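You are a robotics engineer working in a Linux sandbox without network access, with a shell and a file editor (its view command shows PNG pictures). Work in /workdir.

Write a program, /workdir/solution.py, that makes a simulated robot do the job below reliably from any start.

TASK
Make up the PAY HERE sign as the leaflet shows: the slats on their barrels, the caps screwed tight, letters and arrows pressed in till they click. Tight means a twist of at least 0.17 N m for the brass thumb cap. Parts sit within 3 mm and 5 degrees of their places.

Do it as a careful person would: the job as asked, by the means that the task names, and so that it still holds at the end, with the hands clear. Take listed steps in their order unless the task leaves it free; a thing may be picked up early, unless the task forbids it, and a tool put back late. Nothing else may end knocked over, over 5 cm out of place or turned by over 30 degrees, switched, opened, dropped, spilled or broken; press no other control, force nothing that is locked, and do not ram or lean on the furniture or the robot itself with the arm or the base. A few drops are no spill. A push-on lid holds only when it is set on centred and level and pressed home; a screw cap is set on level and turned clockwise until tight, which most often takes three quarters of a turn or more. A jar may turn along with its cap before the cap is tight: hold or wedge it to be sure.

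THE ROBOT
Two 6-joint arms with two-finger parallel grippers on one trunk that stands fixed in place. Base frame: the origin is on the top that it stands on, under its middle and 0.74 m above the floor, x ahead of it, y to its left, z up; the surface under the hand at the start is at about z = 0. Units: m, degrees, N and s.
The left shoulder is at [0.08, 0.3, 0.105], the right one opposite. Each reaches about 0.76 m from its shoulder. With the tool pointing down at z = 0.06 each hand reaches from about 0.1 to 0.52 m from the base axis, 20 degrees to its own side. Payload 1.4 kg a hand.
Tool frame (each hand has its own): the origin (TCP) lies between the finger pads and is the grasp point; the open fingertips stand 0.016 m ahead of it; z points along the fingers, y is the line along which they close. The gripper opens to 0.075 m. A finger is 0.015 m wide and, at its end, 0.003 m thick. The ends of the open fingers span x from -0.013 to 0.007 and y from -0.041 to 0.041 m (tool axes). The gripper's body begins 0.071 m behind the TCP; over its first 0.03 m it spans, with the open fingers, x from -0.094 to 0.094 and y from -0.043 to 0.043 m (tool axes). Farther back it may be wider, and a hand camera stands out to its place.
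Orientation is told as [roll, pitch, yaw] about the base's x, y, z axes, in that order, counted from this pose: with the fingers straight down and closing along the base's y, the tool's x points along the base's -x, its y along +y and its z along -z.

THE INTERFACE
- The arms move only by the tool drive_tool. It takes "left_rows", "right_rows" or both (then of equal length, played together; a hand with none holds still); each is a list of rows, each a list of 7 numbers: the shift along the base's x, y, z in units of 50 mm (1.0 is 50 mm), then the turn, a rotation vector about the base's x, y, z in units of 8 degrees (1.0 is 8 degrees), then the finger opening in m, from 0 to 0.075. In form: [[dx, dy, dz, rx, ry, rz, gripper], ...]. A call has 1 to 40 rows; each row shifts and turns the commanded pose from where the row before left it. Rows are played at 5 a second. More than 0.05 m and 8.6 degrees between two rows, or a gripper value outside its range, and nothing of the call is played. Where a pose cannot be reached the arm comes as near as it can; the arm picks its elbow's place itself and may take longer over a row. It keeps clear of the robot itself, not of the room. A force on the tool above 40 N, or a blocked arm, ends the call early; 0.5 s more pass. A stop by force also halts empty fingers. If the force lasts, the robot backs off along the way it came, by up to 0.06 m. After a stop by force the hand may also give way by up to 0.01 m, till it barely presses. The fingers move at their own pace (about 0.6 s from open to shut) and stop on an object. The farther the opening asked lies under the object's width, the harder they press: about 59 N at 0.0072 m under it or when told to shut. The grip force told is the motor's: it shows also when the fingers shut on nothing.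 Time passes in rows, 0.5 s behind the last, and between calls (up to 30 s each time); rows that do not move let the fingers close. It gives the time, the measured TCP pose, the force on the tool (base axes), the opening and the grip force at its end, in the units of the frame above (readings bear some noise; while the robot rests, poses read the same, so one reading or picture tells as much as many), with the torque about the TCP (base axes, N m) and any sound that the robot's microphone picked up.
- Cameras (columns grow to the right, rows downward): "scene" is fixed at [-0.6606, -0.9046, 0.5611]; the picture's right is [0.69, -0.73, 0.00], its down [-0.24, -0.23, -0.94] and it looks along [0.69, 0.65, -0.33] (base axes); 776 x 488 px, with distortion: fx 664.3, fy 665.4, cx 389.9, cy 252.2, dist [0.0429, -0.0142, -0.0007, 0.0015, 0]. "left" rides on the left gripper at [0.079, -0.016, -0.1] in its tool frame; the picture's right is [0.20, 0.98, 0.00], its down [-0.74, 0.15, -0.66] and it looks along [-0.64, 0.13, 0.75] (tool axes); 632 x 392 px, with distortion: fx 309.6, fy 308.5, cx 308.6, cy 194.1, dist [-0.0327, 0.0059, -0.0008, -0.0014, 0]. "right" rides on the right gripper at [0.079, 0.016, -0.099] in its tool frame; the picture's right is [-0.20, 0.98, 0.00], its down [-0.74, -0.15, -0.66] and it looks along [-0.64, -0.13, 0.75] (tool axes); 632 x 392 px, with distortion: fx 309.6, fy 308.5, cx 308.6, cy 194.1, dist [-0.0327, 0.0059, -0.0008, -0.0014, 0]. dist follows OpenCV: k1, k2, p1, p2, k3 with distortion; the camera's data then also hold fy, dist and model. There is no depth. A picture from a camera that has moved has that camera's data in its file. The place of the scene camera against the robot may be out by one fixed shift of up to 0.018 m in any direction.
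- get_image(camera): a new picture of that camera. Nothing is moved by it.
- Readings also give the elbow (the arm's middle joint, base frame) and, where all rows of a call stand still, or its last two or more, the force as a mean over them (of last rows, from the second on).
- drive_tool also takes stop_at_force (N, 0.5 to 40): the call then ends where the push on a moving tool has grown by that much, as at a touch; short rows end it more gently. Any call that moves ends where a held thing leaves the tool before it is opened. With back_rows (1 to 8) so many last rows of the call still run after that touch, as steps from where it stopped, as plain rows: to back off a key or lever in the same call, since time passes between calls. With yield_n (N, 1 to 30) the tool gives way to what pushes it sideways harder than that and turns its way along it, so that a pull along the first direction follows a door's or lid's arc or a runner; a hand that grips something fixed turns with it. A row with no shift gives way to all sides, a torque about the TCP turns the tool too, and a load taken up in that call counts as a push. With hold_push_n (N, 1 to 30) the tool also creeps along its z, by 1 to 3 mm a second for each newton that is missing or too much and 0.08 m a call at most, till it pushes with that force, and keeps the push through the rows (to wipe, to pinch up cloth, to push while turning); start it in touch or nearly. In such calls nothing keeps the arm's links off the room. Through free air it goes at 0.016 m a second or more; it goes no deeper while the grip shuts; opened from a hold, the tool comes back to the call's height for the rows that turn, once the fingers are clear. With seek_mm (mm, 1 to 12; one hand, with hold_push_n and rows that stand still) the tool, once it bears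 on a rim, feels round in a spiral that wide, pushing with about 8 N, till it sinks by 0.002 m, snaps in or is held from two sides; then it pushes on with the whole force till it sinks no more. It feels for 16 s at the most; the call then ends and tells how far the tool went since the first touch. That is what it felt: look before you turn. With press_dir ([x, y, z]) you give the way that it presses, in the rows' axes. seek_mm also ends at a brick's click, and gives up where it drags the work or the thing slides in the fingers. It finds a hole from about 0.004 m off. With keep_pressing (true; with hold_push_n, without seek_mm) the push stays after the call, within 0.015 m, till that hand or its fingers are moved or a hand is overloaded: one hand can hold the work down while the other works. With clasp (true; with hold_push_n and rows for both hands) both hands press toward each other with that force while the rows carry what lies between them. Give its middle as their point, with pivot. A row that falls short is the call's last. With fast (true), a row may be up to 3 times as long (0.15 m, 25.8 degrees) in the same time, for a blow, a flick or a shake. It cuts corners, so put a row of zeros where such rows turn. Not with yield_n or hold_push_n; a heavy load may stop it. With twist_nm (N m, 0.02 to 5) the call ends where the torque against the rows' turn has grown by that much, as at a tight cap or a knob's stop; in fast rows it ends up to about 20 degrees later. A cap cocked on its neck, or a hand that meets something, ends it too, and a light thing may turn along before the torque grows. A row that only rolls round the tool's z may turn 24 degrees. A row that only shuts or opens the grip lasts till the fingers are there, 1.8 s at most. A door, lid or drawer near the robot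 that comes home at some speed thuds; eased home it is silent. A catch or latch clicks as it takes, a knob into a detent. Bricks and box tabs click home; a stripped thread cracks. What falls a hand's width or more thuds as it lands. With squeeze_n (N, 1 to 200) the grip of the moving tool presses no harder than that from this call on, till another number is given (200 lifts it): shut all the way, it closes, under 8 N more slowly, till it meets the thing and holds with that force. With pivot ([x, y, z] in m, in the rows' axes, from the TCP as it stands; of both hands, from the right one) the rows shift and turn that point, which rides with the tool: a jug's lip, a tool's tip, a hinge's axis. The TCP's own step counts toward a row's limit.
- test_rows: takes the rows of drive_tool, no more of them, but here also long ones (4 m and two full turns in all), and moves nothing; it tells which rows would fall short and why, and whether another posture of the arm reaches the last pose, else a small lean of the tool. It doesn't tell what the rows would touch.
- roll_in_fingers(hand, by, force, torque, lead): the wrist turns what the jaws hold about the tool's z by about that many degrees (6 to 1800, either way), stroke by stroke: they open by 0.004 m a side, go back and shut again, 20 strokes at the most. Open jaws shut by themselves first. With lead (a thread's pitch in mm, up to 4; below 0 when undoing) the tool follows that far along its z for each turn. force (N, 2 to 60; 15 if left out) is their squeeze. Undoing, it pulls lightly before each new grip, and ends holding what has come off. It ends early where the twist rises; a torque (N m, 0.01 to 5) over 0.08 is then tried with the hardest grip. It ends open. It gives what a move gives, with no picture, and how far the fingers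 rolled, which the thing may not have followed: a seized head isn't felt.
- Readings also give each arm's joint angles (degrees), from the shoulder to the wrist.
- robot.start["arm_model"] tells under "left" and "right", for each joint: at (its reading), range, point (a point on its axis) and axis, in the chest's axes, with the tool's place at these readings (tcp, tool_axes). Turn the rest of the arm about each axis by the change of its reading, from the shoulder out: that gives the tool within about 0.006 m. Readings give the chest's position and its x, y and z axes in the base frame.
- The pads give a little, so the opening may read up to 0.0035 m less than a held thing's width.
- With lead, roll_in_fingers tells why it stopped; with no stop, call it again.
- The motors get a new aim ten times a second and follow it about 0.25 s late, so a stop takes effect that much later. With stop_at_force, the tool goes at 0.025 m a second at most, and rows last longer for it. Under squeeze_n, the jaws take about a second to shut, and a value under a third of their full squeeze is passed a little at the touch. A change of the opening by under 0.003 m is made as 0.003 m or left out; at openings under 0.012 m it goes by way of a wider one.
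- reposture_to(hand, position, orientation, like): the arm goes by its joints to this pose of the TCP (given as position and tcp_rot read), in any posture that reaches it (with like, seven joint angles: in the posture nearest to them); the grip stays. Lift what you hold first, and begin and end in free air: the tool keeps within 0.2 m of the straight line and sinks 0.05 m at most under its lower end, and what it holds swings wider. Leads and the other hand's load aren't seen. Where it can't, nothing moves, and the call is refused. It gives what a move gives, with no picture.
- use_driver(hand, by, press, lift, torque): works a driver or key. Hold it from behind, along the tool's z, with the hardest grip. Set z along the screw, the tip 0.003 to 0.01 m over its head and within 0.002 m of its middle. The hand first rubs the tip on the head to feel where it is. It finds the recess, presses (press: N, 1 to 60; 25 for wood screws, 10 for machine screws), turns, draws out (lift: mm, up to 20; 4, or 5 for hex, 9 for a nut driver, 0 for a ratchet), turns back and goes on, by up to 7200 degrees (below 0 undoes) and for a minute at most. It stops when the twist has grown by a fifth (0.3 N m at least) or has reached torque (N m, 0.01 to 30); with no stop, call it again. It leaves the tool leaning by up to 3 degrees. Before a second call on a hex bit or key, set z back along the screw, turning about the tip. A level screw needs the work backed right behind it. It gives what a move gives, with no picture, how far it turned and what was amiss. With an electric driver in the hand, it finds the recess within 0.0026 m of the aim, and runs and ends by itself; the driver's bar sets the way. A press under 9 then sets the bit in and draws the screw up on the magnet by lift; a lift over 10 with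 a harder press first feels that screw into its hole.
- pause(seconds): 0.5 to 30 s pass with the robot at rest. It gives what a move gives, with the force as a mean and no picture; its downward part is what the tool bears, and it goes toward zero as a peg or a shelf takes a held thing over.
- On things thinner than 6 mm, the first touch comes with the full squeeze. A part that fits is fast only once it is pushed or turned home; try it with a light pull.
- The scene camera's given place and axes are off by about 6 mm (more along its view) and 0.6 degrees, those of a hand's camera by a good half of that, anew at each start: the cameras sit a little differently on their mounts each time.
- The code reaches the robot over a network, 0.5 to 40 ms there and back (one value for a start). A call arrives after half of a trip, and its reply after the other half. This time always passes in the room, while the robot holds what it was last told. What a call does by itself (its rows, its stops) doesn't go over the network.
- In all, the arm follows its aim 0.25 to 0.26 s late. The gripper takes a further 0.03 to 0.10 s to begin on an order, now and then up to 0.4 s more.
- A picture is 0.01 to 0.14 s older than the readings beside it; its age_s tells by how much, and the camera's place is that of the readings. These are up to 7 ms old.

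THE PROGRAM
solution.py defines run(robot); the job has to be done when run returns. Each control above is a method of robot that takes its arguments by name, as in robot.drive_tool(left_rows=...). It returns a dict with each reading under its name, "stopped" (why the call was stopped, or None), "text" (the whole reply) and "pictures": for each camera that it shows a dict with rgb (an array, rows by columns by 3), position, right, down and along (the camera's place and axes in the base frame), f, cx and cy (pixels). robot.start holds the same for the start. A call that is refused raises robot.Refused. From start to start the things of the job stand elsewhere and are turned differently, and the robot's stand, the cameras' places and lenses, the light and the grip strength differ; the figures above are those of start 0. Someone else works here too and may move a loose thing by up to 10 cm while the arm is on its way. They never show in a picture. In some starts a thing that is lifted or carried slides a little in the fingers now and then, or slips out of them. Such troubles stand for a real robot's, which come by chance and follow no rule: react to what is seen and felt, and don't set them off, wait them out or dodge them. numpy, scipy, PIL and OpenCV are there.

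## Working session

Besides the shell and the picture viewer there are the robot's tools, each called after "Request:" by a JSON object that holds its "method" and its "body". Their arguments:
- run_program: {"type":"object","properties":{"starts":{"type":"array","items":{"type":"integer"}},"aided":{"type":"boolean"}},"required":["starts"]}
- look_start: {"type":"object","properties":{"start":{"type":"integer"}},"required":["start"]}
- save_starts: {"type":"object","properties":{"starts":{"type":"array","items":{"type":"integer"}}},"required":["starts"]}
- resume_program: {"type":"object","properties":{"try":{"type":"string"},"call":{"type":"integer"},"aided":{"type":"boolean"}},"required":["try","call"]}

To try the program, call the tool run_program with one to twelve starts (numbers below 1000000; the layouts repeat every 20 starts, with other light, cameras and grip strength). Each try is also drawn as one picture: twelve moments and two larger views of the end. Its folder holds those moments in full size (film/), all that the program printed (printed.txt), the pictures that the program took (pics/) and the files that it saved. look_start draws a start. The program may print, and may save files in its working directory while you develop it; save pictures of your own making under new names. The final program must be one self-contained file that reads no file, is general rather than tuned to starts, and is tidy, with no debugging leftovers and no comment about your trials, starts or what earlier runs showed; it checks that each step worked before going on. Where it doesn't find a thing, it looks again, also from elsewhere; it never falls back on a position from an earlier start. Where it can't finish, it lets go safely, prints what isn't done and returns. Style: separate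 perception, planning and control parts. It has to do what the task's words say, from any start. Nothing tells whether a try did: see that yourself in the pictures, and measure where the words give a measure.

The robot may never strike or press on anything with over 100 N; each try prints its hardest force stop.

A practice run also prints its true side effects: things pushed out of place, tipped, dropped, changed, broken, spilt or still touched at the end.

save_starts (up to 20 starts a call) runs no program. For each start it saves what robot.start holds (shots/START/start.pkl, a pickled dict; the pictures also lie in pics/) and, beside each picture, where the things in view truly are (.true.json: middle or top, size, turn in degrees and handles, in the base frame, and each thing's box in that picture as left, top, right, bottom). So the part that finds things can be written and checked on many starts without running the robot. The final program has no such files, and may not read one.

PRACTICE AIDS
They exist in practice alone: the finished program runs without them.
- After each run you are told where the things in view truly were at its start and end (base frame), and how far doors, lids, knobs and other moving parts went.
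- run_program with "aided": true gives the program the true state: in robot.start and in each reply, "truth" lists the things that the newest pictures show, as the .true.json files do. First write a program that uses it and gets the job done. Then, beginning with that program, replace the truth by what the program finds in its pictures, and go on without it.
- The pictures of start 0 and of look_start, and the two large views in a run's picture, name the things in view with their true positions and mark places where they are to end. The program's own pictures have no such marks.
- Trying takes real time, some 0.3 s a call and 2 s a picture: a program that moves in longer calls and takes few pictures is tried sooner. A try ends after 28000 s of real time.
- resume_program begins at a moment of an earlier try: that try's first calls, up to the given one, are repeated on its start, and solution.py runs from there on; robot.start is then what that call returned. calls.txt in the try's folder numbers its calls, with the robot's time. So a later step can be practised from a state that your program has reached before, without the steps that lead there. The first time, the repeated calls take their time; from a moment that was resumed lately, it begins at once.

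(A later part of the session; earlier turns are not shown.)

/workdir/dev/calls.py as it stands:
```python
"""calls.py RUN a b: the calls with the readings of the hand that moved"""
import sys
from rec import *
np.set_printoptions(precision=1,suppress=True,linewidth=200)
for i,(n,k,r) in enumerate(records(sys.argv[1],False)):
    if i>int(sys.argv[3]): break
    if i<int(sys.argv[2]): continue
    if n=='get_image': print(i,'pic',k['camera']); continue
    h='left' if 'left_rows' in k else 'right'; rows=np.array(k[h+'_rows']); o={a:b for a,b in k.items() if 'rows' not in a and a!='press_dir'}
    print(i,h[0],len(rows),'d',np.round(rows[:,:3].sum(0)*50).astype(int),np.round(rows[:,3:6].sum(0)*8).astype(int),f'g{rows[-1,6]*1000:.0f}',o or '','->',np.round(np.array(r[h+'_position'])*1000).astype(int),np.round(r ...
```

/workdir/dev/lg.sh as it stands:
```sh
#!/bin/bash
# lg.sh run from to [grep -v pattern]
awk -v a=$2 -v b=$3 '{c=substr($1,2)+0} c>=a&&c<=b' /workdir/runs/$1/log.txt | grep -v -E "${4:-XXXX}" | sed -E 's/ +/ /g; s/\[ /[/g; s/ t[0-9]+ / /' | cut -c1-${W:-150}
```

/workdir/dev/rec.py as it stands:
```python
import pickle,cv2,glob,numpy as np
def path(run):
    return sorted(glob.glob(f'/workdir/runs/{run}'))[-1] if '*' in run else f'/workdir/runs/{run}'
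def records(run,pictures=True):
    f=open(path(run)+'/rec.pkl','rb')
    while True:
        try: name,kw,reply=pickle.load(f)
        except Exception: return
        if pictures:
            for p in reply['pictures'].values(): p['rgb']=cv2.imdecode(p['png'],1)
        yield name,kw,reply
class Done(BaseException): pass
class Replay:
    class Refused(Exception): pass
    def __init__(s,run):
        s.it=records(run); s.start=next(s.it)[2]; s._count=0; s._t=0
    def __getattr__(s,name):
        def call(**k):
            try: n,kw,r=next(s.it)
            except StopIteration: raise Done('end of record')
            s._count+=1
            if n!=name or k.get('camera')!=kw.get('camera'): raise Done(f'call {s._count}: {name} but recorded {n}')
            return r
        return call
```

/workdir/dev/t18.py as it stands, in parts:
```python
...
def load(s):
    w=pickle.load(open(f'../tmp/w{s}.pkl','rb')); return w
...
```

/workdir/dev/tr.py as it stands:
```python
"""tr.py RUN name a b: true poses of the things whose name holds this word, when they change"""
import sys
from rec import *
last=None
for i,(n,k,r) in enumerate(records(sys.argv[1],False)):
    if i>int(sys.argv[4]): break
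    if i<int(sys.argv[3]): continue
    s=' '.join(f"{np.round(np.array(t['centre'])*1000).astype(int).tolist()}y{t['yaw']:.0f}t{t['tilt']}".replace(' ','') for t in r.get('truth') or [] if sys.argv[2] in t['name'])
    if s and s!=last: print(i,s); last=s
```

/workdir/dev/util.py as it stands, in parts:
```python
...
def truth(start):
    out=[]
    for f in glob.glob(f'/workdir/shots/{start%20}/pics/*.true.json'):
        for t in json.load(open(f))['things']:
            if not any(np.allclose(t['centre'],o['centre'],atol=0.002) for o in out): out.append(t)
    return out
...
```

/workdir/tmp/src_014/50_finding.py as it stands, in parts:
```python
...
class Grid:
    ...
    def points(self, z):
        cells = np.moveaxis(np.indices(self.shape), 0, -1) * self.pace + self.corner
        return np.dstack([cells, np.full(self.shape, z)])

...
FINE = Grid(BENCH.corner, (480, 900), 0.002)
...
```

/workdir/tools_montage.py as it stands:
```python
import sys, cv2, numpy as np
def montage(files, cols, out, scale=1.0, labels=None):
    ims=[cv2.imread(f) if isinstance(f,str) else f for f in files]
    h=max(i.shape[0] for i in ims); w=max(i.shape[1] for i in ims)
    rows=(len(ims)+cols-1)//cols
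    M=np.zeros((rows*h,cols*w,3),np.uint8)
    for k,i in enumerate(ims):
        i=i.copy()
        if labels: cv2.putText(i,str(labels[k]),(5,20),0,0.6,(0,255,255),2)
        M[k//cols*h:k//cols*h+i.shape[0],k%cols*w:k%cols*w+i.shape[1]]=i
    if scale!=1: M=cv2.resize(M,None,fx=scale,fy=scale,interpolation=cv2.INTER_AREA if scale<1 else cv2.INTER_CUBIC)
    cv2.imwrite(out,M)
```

```bash
cd /workdir/dev && W=130 ./lg.sh 014_start12 930 950 'track|in_fing'; python3 tr.py 014_start12 e-sh 940 984 | cut -c1-60 | tr '\n' ';'; echo; W=130 ./lg.sh 014_start12 733 770 'track'| head -50;  python3 tr.py 014_start12 arrow 760 772 | cut -c1-60 | tr '\n' ';'
```

```text
c934 at grasp [0.5 -1.1 0.7 0.2 -0. -0.2] F [-0.6 -1. -0.3]
c935 gripped 26.50 of 25.80 [0.3 -0.8 0.7 0.1 -0. 0.2] F [-0.1 0.3 1.4]
c937 feel E [0.1 1. -0.5 0.7 0.9 -1.3] w 26.50
c937 route left spare -0.44
c939 feel E [0.2 0.1 -0.4 -0.2 -0.3 -0.3] w 26.50
c939 hover [-1.7 0.7 8.1 0.6 -0.1 0.8]
c943 feel E [-0.1 -0.1 0.2 0.3 -0.2 0.2] w 26.50
c943 hover [-0.6 0.7 -1.2 0. -0.3 -0.5]
c944 sunk? [1.1 1.5 -4. 0.9 -0.3 -0. ] [-3.7 -4.3] F [1. 0.5 0.7]
c945 pressed 18 [1.3 2. -3.1 1.5 -0.5 -0.1] F [1.7 1.1 18.6] False
c946 pressed 28 [0.6 -0.2 -6.7 1.2 -0.6 -0.3] F [1.5 1.8 27.7] False
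c948 feel E [-0.3 0.7 -0. -1.2 1.4 -1.4] w 26.50
c948 pulled [-0.7 3.3 -2.4 -0.6 0.8 1.4] F [-1.6 1.3 16.8]
c950 PLAN E [439.8 607.6 19.4] slot 18 left cost 7.65 final tilt 10.00 w 25.80 
940 [444,607,10]y-87t0;962 [442,610,10]y-84t1;963 [443,610,35]y-84t1;965 [223,129,73]y-89t3;
c735 at grasp [-1.1 0.8 -1.5 -0.2 -0.3 -0.1] F [0.6 0.2 -0.1]
c736 gripped 10.70 of 12.40 [-2.3 1.1 -7.2 -0.3 -0.5 -0.2] F [1.9 1.1 0.6]
c738 in_fingers arrow (0.62, 35) (1.0, 1) [3.8 0.3 2.3 -0.3 10.5 0.1]
c738 feel arrow [3.8 0.3 2.3 -0.3 10.5 0.1] SLID w 10.70
c738 set down at [390. 280. 20. 0. 0. -30.]
c740 in_fingers arrow (1.0, 0) None None
c740 feel arrow [-0.4 0. 0.6 0.1 -0.4 0.3] w 10.70
c743 down [-0.2 -0.2 -2.3 0.1 -0.1 0.1] F [-1.3 0. 1.1]
c746 measured arrow (1.0, 1.0, 13) [0.3 -0.4 -1.7 -0.1 0.1 0.2]
c746 PLAN arrow [389.8 279.4 18.3] slot 14 left cost 0.77 final tilt 0.00 w 12.40 
c748 measured arrow (1.0, 1.0, 2) [0.1 0.7 -0.4 -0.7 -0. 0.6]
c750 measured arrow (0.85, 1.0, 9) [-0.4 0. -0.6 0.9 -0.5 -0.5]
c756 at grasp [0.1 -0.3 0.3 0.1 0.2 0.1] F [-0.3 1.3 -0.2]
c757 gripped 11.00 of 12.40 [-0.4 -1. -0.4 0.1 0.2 0.1] F [0.1 -0.2 1.5]
c759 in_fingers arrow (0.94, 31) (0.97, 3) [-2.6 -0.6 4.7 0.3 -2.2 0.4]
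c759 feel arrow [-0.8 -0.8 1.9 0.1 -0.6 0.2] w 11.00
c759 route left spare -3.87
c761 in_fingers arrow (0.94, 29) (0.94, 1) [-1.4 0.4 2.5 -0. -1.3 0. ]
c761 feel arrow [0.1 0.1 -0. -0.1 0.1 -0.2] w 11.00
c761 hover [-2.7 0.6 14. 0.6 -0.6 0.5]
c764 in_fingers arrow (0.94, 30) (0.94, 1) [-1.6 0.2 2.7 -0.2 -1.3 0. ]
c764 feel arrow [-0. -0. 0.1 -0.1 0.1 -0. ] w 11.00
c764 hover [-0. 0.8 -1. -0.5 0.1 -0.1]
c765 sunk? [0.3 -0.3 -3.7 0.2 -0.1 -0.1] [-3.6 -3.7] F [1.6 -0.5 2.1]
c766 pressed 18 [0.6 -0.8 2.9 1.2 -1.1 -0.2] F [3.4 0.9 16.5] False
c767 pressed 28 [0.1 -2. 0.3 1.9 -2.4 -0.2] F [0.9 2.6 27.3] False
c769 in_fingers arrow (0.94, 35) (0.94, 1) [-2.1 0.1 2.8 0.1 -0. 0.2]
c769 feel arrow [-0.5 -0.1 0.2 0.1 1.1 0.1] w 11.00
c769 pulled [-0.3 1.2 3.8 -1.4 -0.3 0.1] F [0. 2.4 22.1]
c769 SETBACK the arrow did not click in
c770 set down at [390. 280. 20. 0. 0. 0.]
c770 route left spare -0.87
760 [305,297,52]y-91t0 [302,108,81]y-90t1;762 [305,297,52]y-91t0 [302,105,68]y-90t1;763 [305,297,52]y-91t0 [302,106,66]y-90t1;765 [305,297,52]y-91t0 [301,106,60]y-90t1;767 [305,297,52]y-91t0 [301,106,60]y-90t3;768 [305,297,52]y-91t0 [301,106,61]y-90t2;770 [305,297,52]y-91t0 [301,107,61]y-90t4;771 [305,297,52]y-91t0 [395,272,31]y-1t2;
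```

```bash
cd /workdir/dev && python3 calls.py 014_start12 722 738 | cut -c1-130; python3 calls.py 014_start11 682 696 | cut -c1-130; cat ../tmp/s1.txt ../tmp/s2.txt
```

```text
722 l 14 d [0 0 0] [0 0 0] g0 {'hold_push_n': 18} -> [313 249  67] [-1 -3 -4] w30.2 gf55 F [ 2 -1 18] snap 
723 l 1 d [0 0 0] [0 0 0] g46  -> [314 245  66] [-2 -3 -4] w46.0 gf0 F [ 1 -2 16]  
724 l 6 d [ 0  0 35] [0 0 0] g46  -> [312 248  80] [-1 -2 -4] w46.2 gf0 F [-1  0  0]  
725 l 15 d [126 411   2] [ 11  -9 -12] g24  -> [436 662  78] [ 11  -9 -18] w24.3 gf0 F [4 4 1]  
726 pic left
727 l 4 d [0 0 0] [0 0 0] g24  -> [439 661  80] [ 12  -9 -18] w24.3 gf0 F [-6 -4 -2]  
728 pic left
729 l 4 d [ 11  15 -32] [0 0 1] g24  -> [449 676  46] [ 12  -9 -17] w24.3 gf0 F [1 0 0]  
730 l 2 d [0 0 3] [0 0 0] g24  -> [449 675  48] [ 11 -10 -16] w24.3 gf0 F [-1 -1  0]  
731 l 2 d [0 1 0] [0 0 0] g24  -> [450 676  50] [ 12 -10 -17] w24.3 gf0 F [ 0 -1 -2]  
732 l 4 d [ -1   0 -18] [0 1 0] g24  -> [454 679  35] [ 12 -10 -17] w24.3 gf0 F [2 2 2]  
733 l 2 d [-4 -3 -3] [-1  1  0] g24  -> [446 674  35] [ 11  -9 -17] w24.3 gf0 F [4 4 1]  
734 l 2 d [ 4  1 -2] [ 1 -1  0] g24  -> [448 675  27] [ 11  -9 -16] w24.3 gf0 F [2 1 0]  
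735 l 2 d [2 1 6] [ 0 -1  0] g24  -> [451 676  34] [ 12 -10 -17] w24.3 gf0 F [1 0 0]  
736 l 1 d [0 0 0] [0 0 0] g0  -> [451 675  40] [ 12 -10 -17] w10.7 gf55 F [2 1 1]  
737 l 4 d [0 0 0] [0 0 0] g0  -> [451 675  38] [ 12 -10 -17] w10.7 gf55 F [2 1 2]  
738 pic left
682 l 1 d [0 0 0] [0 0 0] g38  -> [516 573  71] [ -1 -20  44] w37.9 gf0 F [-1 -1 -2]  
683 l 9 d [-23 -14  45] [0 0 0] g38  -> [499 562 128] [ -2 -22  45] w37.9 gf0 F [3 2 2]  
684 l 18 d [-166 -494   50] [-45  30 -17] g10  -> [333  68 175] [-19  30  31] w9.9 gf0 F [2 0 1]  
685 pic left
686 l 21 d [ 36 482   4] [  48   -1 -118] g10  -> [368 549 179] [-17  31 -96] w9.9 gf0 F [3 0 1]  
687 pic left
688 l 32 d [148  26 -99] [ -8 -89 209] g56  -> [518 577  83] [-10   2 134] w56.4 gf0 F [-5 -4 -2]  
689 pic left
690 l 4 d [ 12   6 -34] [1 2 1] g56  -> [533 586  51] [-10   1 135] w56.4 gf0 F [-4 -3 -1]  
691 pic left
692 l 2 d [ 6  3 -2] [1 0 0] g56  -> [546 594  50] [-14   1 135] w56.3 gf0 F [3 3 1]  
693 l 3 d [-7 -5 -1] [-1  2  0] g56  -> [547 594  50] [-14   1 135] w56.3 gf0 F [-1 -1  0]  
694 l 1 d [0 0 0] [0 0 0] g68  -> [548 595  52] [-14   1 135] w68.3 gf0 F [-1 -1  0]  
695 l 8 d [ 9  8 51] [0 0 0] g68  -> [549 595  49] [-14   1 135] w68.3 gf0 F [-1  0 -1]  
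696 l 4 d [-62  78  32] [ 2 -2 18] g56  -> [462 658  74] [-10  -1 154] w56.4 gf0 F [1 0 1]  
```

```bash
cd /workdir && cat src/30_arm.py | head -62; cd dev; python3 - <<'E'
from rec import *
for run,cs in (('014_start12',(725,729,732,734,735,736)),('014_start11',(680,682,688,690,692,693,695))):
    for i,(n,k,r) in enumerate(records(run,False)):
        if i==0: print([(j['range']) for j in r['arm_model']['left']['joints']] if 'joints' in r['arm_model']['left'] else r['arm_model']['left'].keys())
        if i in cs: print(i,r['left_joint angles'],[l[:260] for l in r['text'].splitlines() if 'reach' in l])
        if i>max(cs): break
E
```

```text
# =====================================================================
# The robot's model
# =====================================================================

SIDE = {"left": 1, "right": -1}
HANDS = tuple(SIDE)
OTHER = {"left": "right", "right": "left"}
BASE = {hand: np.array([0.06, 0.3 * side, 0.105]) for hand, side in SIDE.items()}
SHOULDER_OUT, UPPER_ARM, FOREARM, WRIST_LINK, ELBOW_BEND = 0.02, 0.26403, 0.25225, 0.074, 13.76 * DEG
TOOL = pose(np.array([[0, 0, 1], [0, 1, 0], [-1, 0, 0]]), (0.1663, 0, -0.044))
JOINT_LOW = np.array([-145, -88, 12, -88, -88, -118]) * DEG
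JOINT_HIGH = np.array([145, 118, 175, 88, 88, 118]) * DEG
MAX_OPENING = 0.075
FINGERTIP = 0.016
CAMERA_MOUNT = {
    hand: pose(Rotation.from_matrix(np.array([[0.2030 * s, 0.9792, 0], [-0.7387, 0.1531 * s, -0.6564],
                                              [-0.6427, 0.1333 * s, 0.7544]]).T).as_matrix(),
               (0.079, -0.0164 * s, -0.099))
    for hand, s in SIDE.items()}

# The edges of the finger on the +y side, from its tip up, with y counted from its pad.
FINGER_OUTER = np.array([(6.5, 2.0, 15.8), (7.4, 6.45, -13.0), (7.9, 22.4, -52.6), (7.9, 23.5, -66)]) * MM
FINGER_FRONT = np.array([(5.2, -0.3, 15.1), (4.4, 0.1, -5.6), (5.1, 3.3, -62.1)]) * MM
FINGER_BACK = np.array([(-5.6, 0, 15.7), (-16.5, -0.2, 3.0), (-63.5, 2.7, -50.6)]) * MM


def joint_frames(hand, q):
    """The frames of the six joints and, last, the tool's; q may be an array of readings."""
    q = np.moveaxis(q, -1, 0)
    links = (pose(rz(q[0]), BASE[hand]), pose(ry(q[1] - np.pi / 2), (SHOULDER_OUT, 0, 0)),
             pose(ry(q[2] - ELBOW_BEND), (UPPER_ARM, 0, 0)), pose(ry(q[3] + ELBOW_BEND), (FOREARM, 0, 0)),
             pose(rz(q[4]), (WRIST_LINK, 0, 0)), pose(rx(q[5])), TOOL)
    return list(itertools.accumulate(links, np.matmul))


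def forward(hand, q):
    return joint_frames(hand, q)[-1]


def inverse(hand, T):
    """The joint angles for a tool pose or an array of them; NaN beyond the arm's length."""
    flange = T @ inv(TOOL)
    x, y, z = np.moveaxis(flange[..., :3, 3] - BASE[hand], -1, 0)
    swing = np.arctan2(y, x)
    c, s = np.cos(swing)[..., None], np.sin(swing)[..., None]
    out, across = c * flange[..., 0, :3] + s * flange[..., 1, :3], c * flange[..., 1, :3] - s * flange[..., 0, :3]
    sway = np.arcsin(np.clip(across[..., 0], -1, 1))
    pitch = np.arctan2(-flange[..., 2, 0], out[..., 0])
    roll = np.arctan2(-across[..., 2], across[..., 1])
    r, z = np.hypot(x, y) - SHOULDER_OUT - WRIST_LINK * np.cos(pitch), z + WRIST_LINK * np.sin(pitch)
    cosine = (r * r + z * z - UPPER_ARM ** 2 - FOREARM ** 2) / (2 * UPPER_ARM * FOREARM)
    elbow = np.arccos(np.where(np.abs(cosine) <= 1, cosine, np.nan))
    rise = np.arctan2(z, r) + np.arctan2(FOREARM * np.sin(elbow), UPPER_ARM + FOREARM * cosine)
    return np.stack([swing, np.pi / 2 - rise, elbow + ELBOW_BEND, pitch + rise - elbow - ELBOW_BEND, sway, roll], -1)


def body_room(hand, q, opening, load=()):
    """How much nearer the hand and the points of its load may come to the robot's own body."""
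    frames = joint_frames(hand, q)
    y = opening / 2
    balls = np.array([(0, side * (y + 0.003), -0.002, 0) for side in (-1, 1)]
                     + [(-0.042, side * (y + 0.006), -0.03, 0) for side in (-1, 1)]
dict_keys(['at', 'range', 'point', 'axis', 'slides', 'tcp', 'tool_axes'])
725 [-40.2, 58.1, 0.0, 28.6, 79.0, 88.9, -56.8] []
729 [-40.5, 68.3, 0.0, 16.5, 80.9, 89.0, -56.3] []
732 [-40.4, 64.7, 0.0, 26.2, 73.4, 88.8, -55.9] []
734 [-40.5, 63.1, 0.0, 31.0, 71.9, 88.7, -55.9] []
735 [-40.5, 63.1, 0.0, 29.4, 72.5, 88.4, -55.9] []
736 [-40.5, 63.0, 0.0, 28.4, 73.5, 88.4, -55.9] []
dict_keys(['at', 'range', 'point', 'axis', 'slides', 'tcp', 'tool_axes'])
680 [-30.8, 60.6, 0.0, 22.2, 74.5, 93.6, 12.7] []
682 [-30.9, 61.3, 0.0, 24.0, 74.9, 93.5, 12.8] []
688 [-36.0, 58.0, 0.0, 28.9, 82.9, 89.4, 97.8] []
690 [-35.4, 63.8, 0.0, 24.9, 80.9, 91.0, 99.4] []
692 [-35.0, 66.5, 0.0, 20.4, 79.8, 91.8, 100.2] []
693 [-35.0, 66.9, 0.0, 19.7, 79.8, 91.7, 100.2] []
695 [-35.0, 68.9, 0.0, 15.8, 81.5, 91.7, 100.2] ['left hand out of reach, approached as far as the arm can: row 1 (row 1: joint 4 at its end (1 is at the shoulder); short by 0.005 m and 0.0 degrees)']
```

```bash
cd /workdir/dev && cat ../tmp/s1.txt ../tmp/s2.txt; W=140 ./lg.sh 014_start15 809 872 'track|in_fing|route' | head -44; python3 tr.py 014_start15 a-sh 809 925 | cut -c1-60 | tr '\n' ';'; echo; python3 calls.py 014_start15 850 868 | cut -c1-130
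```

```text
c810 PLAN A [588.4 482.3 18.4] slot 12 left cost 23.76 STAGED tilt 30.00 w 36.70 ROUGH
c812 measured A (0.96, 1.0, 0) [-2.3 1.4 0.3 -0.4 0.8 0.2]
c814 measured A (0.91, 1.0, 2) [-2.4 -0.7 0.6 0.1 0.5 0.2]
c815 SETBACK something is in the way
c817 PLAN A [590.5 486.7 18.1] slot 12 left cost 40.64 STAGED tilt 38.00 w 36.70 ROUGH
c819 measured A (1.0, 1.0, 0) [0.6 -0.7 0.3 0. -0.5 -0.3]
c821 measured A (0.92, 1.0, 0) [0.2 0. -0.2 -0.2 0.2 0.2]
c823 SETBACK something is in the way
c825 PLAN A [589.6 486.2 18.4] slot 12 left cost 45.80 STAGED tilt 0.00 w 44.00 ROUGH
c827 measured A (0.62, 1.0, 2) [0.4 1.3 0.5 -0.8 2.1 0.2]
c829 measured A (0.52, 1.0, 2) [-0.2 -0.3 0.4 -2.5 1.8 -1.4]
c829 SETBACK the A is not where it was
c831 SEARCH {'A'} left [0. 22. 78. 83. 35. 110.] doubt 410.89
c832 SAID stopped in row 13 (left hand): the held thing left the tool; the commanded pose is now the measured one STOP stopped in row 13 (le
c832 SETBACK the part slipped out of the fingers
c834 SEARCH {'A'} left [0. 22. 78. 83. 35. 110.] doubt 410.89
c836 PLAN A [589.2 486.7 18.3] slot 12 left cost 47.68 STAGED tilt 38.00 w 36.70 ROUGH
c838 measured A (0.97, 1.0, 1) [0. 0.9 0.4 0.3 0.7 -0.7]
c840 measured A (0.95, 1.0, 0) [0.5 0.3 -0.2 -0.1 -0.1 -0. ]
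c847 at grasp [0.6 -0.3 0.5 -0. 0.3 0.1] F [-1.1 -0.3 -0.5]
c848 gripped 36.60 of 36.70 [0.1 0.1 1. -0.2 0.2 0.1] F [-1.7 -0.4 -0.5]
c850 feel A [1.3 1.8 1. 3.5 -2.1 -0.2] w 36.60
c850 set down at [390. 180. 20. 0. 0. 150.]
c852 feel A [1.9 -0.4 -2.3 -5.1 1.9 -2.8] w 36.60
c855 SETBACK something is in the way
c856 set down at [390. 160. 20. 0. 0. 150.]
c858 feel A [-2.9 -0.1 3.9 1.2 -4.7 -1.7] w 36.30
c861 down [0.7 0.4 -0.9 -0. -0. -0.1] F [0.9 1.3 0.4]
c864 measured A (0.76, 1.0, 13) [6.1 -9.4 1.7 -0.8 1.8 1.3]
c864 PLAN A [389.1 171.1 20.7] slot 12 left cost 5.19 final tilt 10.00 w 44.00 
c866 measured A (1.0, 1.0, 8) [-2.3 4.2 -1.3 0.2 -2.7 -1.8]
c867 SAID the left forearm leant on something, up to 12 N | stopped in row 4 (left hand): the arm was blocked; the commanded pose is now the
c868 measured A (1.0, 1.0, 2) [-0.5 -0.3 -0.8 0.5 0.4 -0.3]
c869 SAID the left forearm leant on something, up to 5 N
c870 SAID the left forearm leant on something, up to 15 N
c871 SAID the left forearm leant on something, up to 4 N
c871 SETBACK something is in the way
809 [587,481,9]y-107t15;848 [588,480,9]y-107t15;849 [586,479,22]y-107t15;851 [401,187,50]y155t9;853 [410,179,46]y151t7;854 [404,163,43]y147t7;855 [404,161,43]y147t7;856 [361,156,45]y140t24;857 [380,159,31]y145t14;859 [386,162,16]y147t13;860 [385,162,18]y147t12;861 [383,162,13]y147t12;862 [383,165,9]y148t15;884 [383,166,9]y148t15;885 [382,166,26]y148t16;887 [387,198,35]y150t1;889 [389,197,16]y151t3;890 [389,198,15]y151t3;891 [389,198,11]y151t3;892 [391,198,9]y150t15;905 [390,198,27]y150t15;907 [387,199,35]y120t3;909 [388,197,17]y121t4;910 [388,197,16]y121t4;911 [386,197,11]y121t5;912 [389,194,9]y120t15;913 [388,195,9]y120t15;924 [386,195,9]y119t15;925 [385,195,26]y119t15;
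850 pic left
851 l 23 d [-167 -285   14] [ -18    2 -102] g0  -> [410 207  59] [   6  -35 -103] w36.6 gf59 F [0 3 3]  
852 pic left
853 l 7 d [-13 -10 -32] [ 0  5 -8] g0  -> [418 198  53] [   7  -38 -108] w36.9 gf59 F [ 5  6 14]  
854 l 4 d [-22  -1 -26] [ 2  5 -4] g0  -> [412 183  47] [   6  -39 -112] w37.2 gf58 F [ 7  7 24]  
855 l 3 d [-15  15 -20] [4 4 0] g0  -> [411 182  42] [   6  -40 -111] w37.2 gf59 F [ 7  5 31]  
856 l 13 d [ 28 -29  75] [0 0 0] g0  -> [377 174  53] [ -14  -34 -106] w36.3 gf59 F [-3  0  1]  
857 l 4 d [20  4 -8] [ -6 -10   6] g0  -> [394 179  40] [  -1  -36 -108] w36.3 gf58 F [-1  1 -1]  
858 pic left
859 l 3 d [  4   2 -11] [ 3 -4  0] g0  -> [399 181  28] [   2  -32 -109] w36.3 gf58 F [0 0 0]  
860 l 2 d [-1  0  1] [ 0  0 -1] g0  -> [398 180  29] [   3  -32 -110] w36.3 gf59 F [0 0 1]  
861 l 4 d [-1  0 -7] [0 0 0] g0  -> [397 180  24] [   2  -32 -110] w36.3 gf59 F [1 1 0]  
862 l 1 d [0 0 0] [0 0 0] g49  -> [397 180  24] [   2  -32 -110] w49.3 gf0 F [-2 -1  0]  
863 l 7 d [-1  0 37] [0 0 0] g49  -> [395 180  58] [   2  -32 -110] w49.3 gf0 F [ 0 -1 -1]  
864 pic left
865 l 13 d [ -5 -13  20] [39 17 73] g58  -> [392 168  86] [ -3   2 -30] w58.3 gf0 F [-2  2  0]  
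866 pic left
867 l 4 d [ -2  -6 -40] [ 1  3 -2] g58  -> [398 162  62] [ -3   3 -31] w58.3 gf0 F [-1  0 -1]  stopped in row 4 (left hand): the a
868 pic left
```

```bash
cd /workdir/dev && python3 showc.py 2 1 2 014_start15:852,864,868,939; python3 - <<'E'
from util import *
import pickle
for s in range(20):
    w=pickle.load(open(f'../tmp/w{s}.pkl','rb')); H=w.fixed; c=FINE.points(0)
    m=(H>0.075)&(c[...,0]>0.3)
    print(s,(np.round([c[m][:,0].min(),c[m][:,1].min(),c[m][:,1].max()],3).tolist() if m.any() else None),end='; ')
for t in truth(15):
    if not any(k in t['name'] for k in('brass','shaped','arrow')): print(t['name'],t['centre'],t.get('size'),t['yaw'])
E
cat ../tmp/s1.txt ../tmp/s2.txt; ps aux | grep snap | head -3
```

```text
0 [0.578, -0.242, 0.178]; 1 [0.558, -0.06, 0.364]; 2 [0.57, -0.058, 0.362]; 3 [0.51, -0.308, 0.11]; 4 [0.498, -0.044, 0.382]; 5 [0.566, -0.072, 0.348]; 6 [0.566, -0.258, 0.162]; 7 [0.554, -0.018, 0.4]; 8 [0.578, -0.24, 0.178]; 9 [0.514, -0.01, 0.41]; 10 [0.562, -0.282, 0.142]; 11 [0.558, -0.046, 0.374]; 12 [0.51, -0.012, 0.414]; 13 [0.57, -0.272, 0.146]; 14 [0.574, -0.062, 0.358]; 15 [0.514, -0.012, 0.408]; 16 [0.566, -0.308, 0.12]; 17 [0.558, -0.056, 0.364]; 18 [0.566, -0.056, 0.364]; 19 [0.57, -0.26, 0.16]; oak slat [0.279, 0.437, 0.006] [0.3, 0.056, 0.012] -3.0
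walnut slat [0.315, -0.053, 0.006] [0.3, 0.056, 0.012] 5.0
agent     6973  0.0  0.0   4320  2620 ?        S    20:40   0:00 grep snap
```

View /workdir/tmp/a.png

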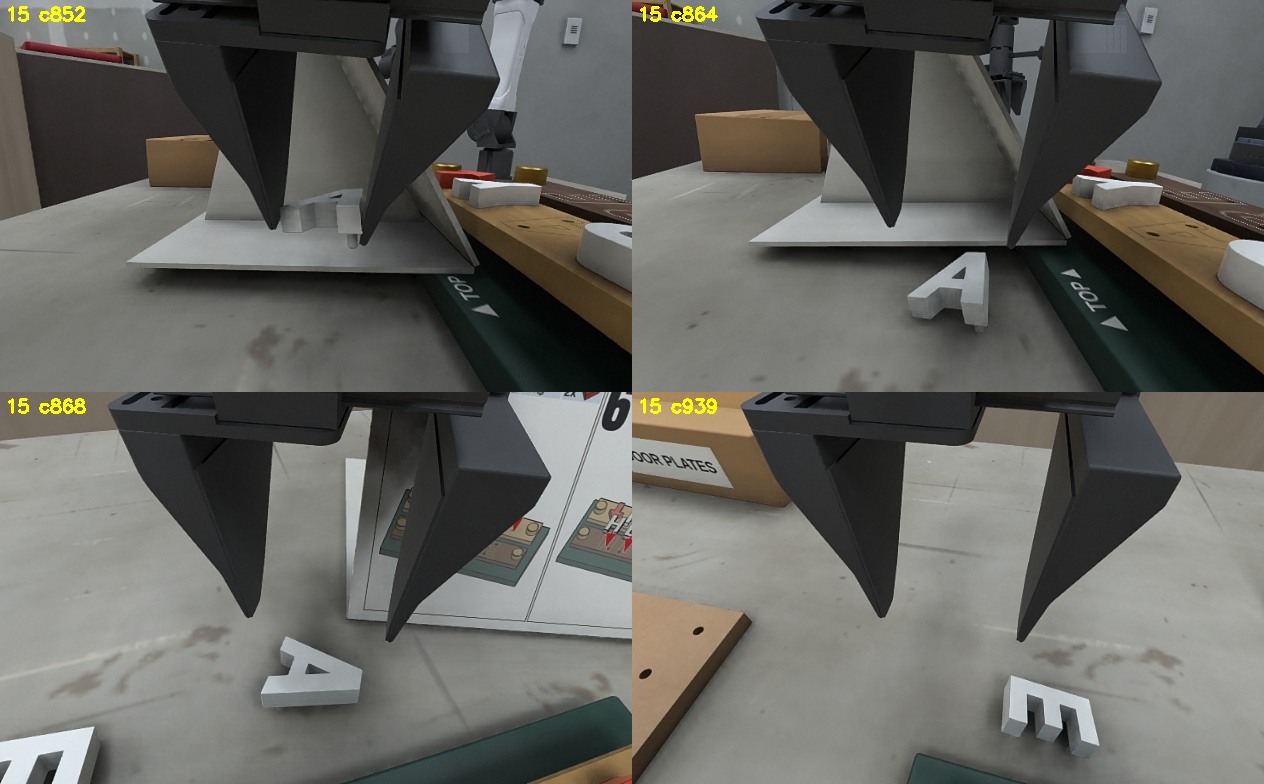

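```bash
cd /workdir && ls runs/014_start15/film | head -20; python3 - <<'E'
import cv2,glob,sys
sys.path.insert(0,'.')
from tools_montage import montage
f=sorted(glob.glob('runs/014_start15/film/*'))
ims=[cv2.imread(x) for x in (f[0],f[5],f[8],f[11])]
montage(ims,2,'tmp/a.png',labels=[x[-16:] for x in (f[0],f[5],f[8],f[11])],scale=0.8)
E
```

```text
00_0s.png
01_57s.png
02_128s.png
03_191s.png
04_308s.png
05_484s.png
06_740s.png
07_974s.png
08_1206s.png
09_1410s.png
10_1740s.png
11_2055s.png
```

View /workdir/tmp/a.png

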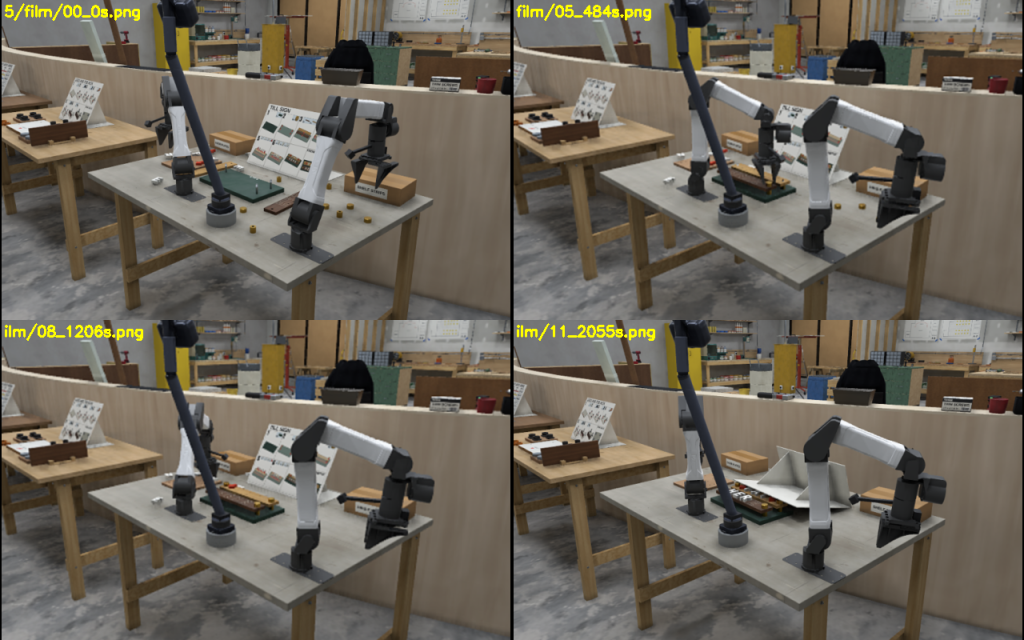

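```bash
cd /workdir/dev && python3 calls.py 014_start15 811 832 | grep -v pic | cut -c1-130; python3 showc.py 3 0.7 2 014_start15:812,814,819,821,827,829;  cat ../tmp/s1.txt ../tmp/s2.txt
```

```text
811 l 20 d [255 388  -3] [  1 -31   3] g49  -> [564 488  72] [  0 -32   0] w49.0 gf0 F [-5 -3 -1]  
813 l 4 d [  2  -4 -34] [0 1 0] g49  -> [566 482  39] [  0 -32  -1] w49.0 gf0 F [-2 -1  0]  
815 l 2 d [ 0  5 -5] [1 0 0] g49  -> [567 484  39] [  0 -32   0] w48.7 gf0 F [-1 -1  2]  
816 l 1 d [0 0 0] [0 0 0] g61  -> [568 482  38] [  0 -32  -1] w60.8 gf0 F [ 0 -2  5]  
817 l 9 d [ 3 -9 52] [0 0 0] g61  -> [569 478  84] [  1 -31  -1] w60.8 gf0 F [-2  0 -1]  
818 l 5 d [ -4  10 -16] [ 0 -9  1] g49  -> [564 488  68] [  1 -40   0] w48.7 gf0 F [-2 -2  0]  
820 l 4 d [  0   0 -31] [0 0 0] g49  -> [566 488  40] [  0 -40   0] w48.7 gf0 F [0 0 1]  
822 l 2 d [-2  0 -6] [0 0 0] g49  -> [567 486  37] [  0 -40  -1] w48.7 gf0 F [-1  0  0]  
823 l 2 d [-3  1 -3] [0 1 0] g49  -> [566 487  37] [  0 -40  -1] w48.7 gf0 F [-4 -5  2]  
824 l 1 d [0 0 0] [0 0 0] g61  -> [566 484  36] [  0 -39   0] w60.5 gf0 F [ 1 -1  2]  
825 l 8 d [ 4 -5 49] [0 1 0] g61  -> [566 484  70] [ -1 -37   0] w60.8 gf0 F [ 1  0 -1]  
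826 l 17 d [ 16  -8 -25] [ 20   7 -89] g59  -> [581 477  53] [ 17 -14 -94] w60.8 gf0 F [5 3 2]  
828 l 2 d [  2  -2 -11] [2 1 0] g59  -> [581 478  43] [ 16 -12 -93] w60.8 gf0 F [-8 -3 -2]  
830 l 1 d [0 0 0] [0 0 0] g73  -> [580 480  41] [ 15 -12 -93] w72.8 gf0 F [-5 -1  0]  
831 l 4 d [ 0  0 22] [0 0 0] g73  -> [582 476  64] [ 16 -12 -94] w72.8 gf0 F [-2  0  0]  
832 l 14 d [-146  -47  115] [ 46  25 -19] g10  -> [434 433 169] [ -14   27 -111] w9.6 gf0 F [1 1 0]  stopped in row 13 (left hand)
014_start13 760 end 128s
```

View /workdir/tmp/a.png

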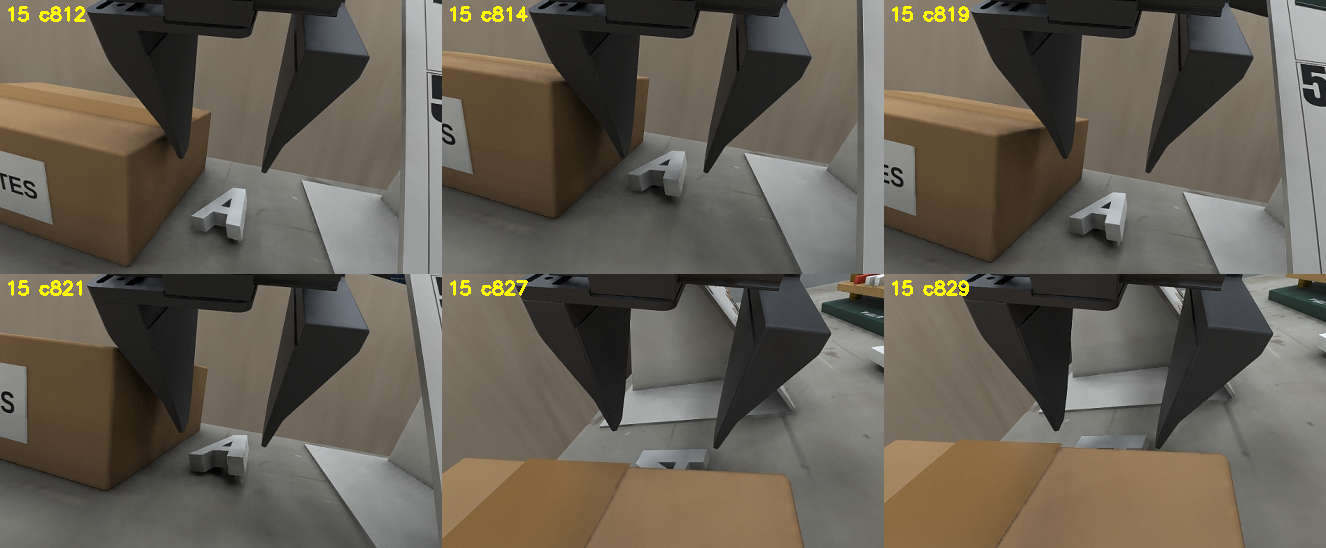

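```bash
cd /workdir && wc -l src/*.py && cat tmp/s1.txt tmp/s2.txt; ls tmp/snap_014* ; ps aux | grep snap | head
```

```text
   150 src/10_geometry.py
    89 src/20_parts.py
    79 src/30_arm.py
   351 src/40_tracking.py
   129 src/45_estimator.py
   336 src/50_finding.py
   336 src/55_world.py
   317 src/60_planning.py
   121 src/70_arms.py
   186 src/80_skills.py
   164 src/85_fitting.py
    77 src/90_job.py
  2335 total
014_start13 760 end 128s
tmp/snap_014_start10.pkl
tmp/snap_014_start11.pkl
tmp/snap_014_start12.pkl
tmp/snap_014_start13.pkl
tmp/snap_014_start14.pkl
tmp/snap_014_start15.pkl
tmp/snap_014_start16.pkl
tmp/snap_014_start17.pkl
tmp/snap_014_start18.pkl
tmp/snap_014_start19.pkl
agent     7045  0.0  0.0   4320  2624 ?        S    20:41   0:00 grep snap
```

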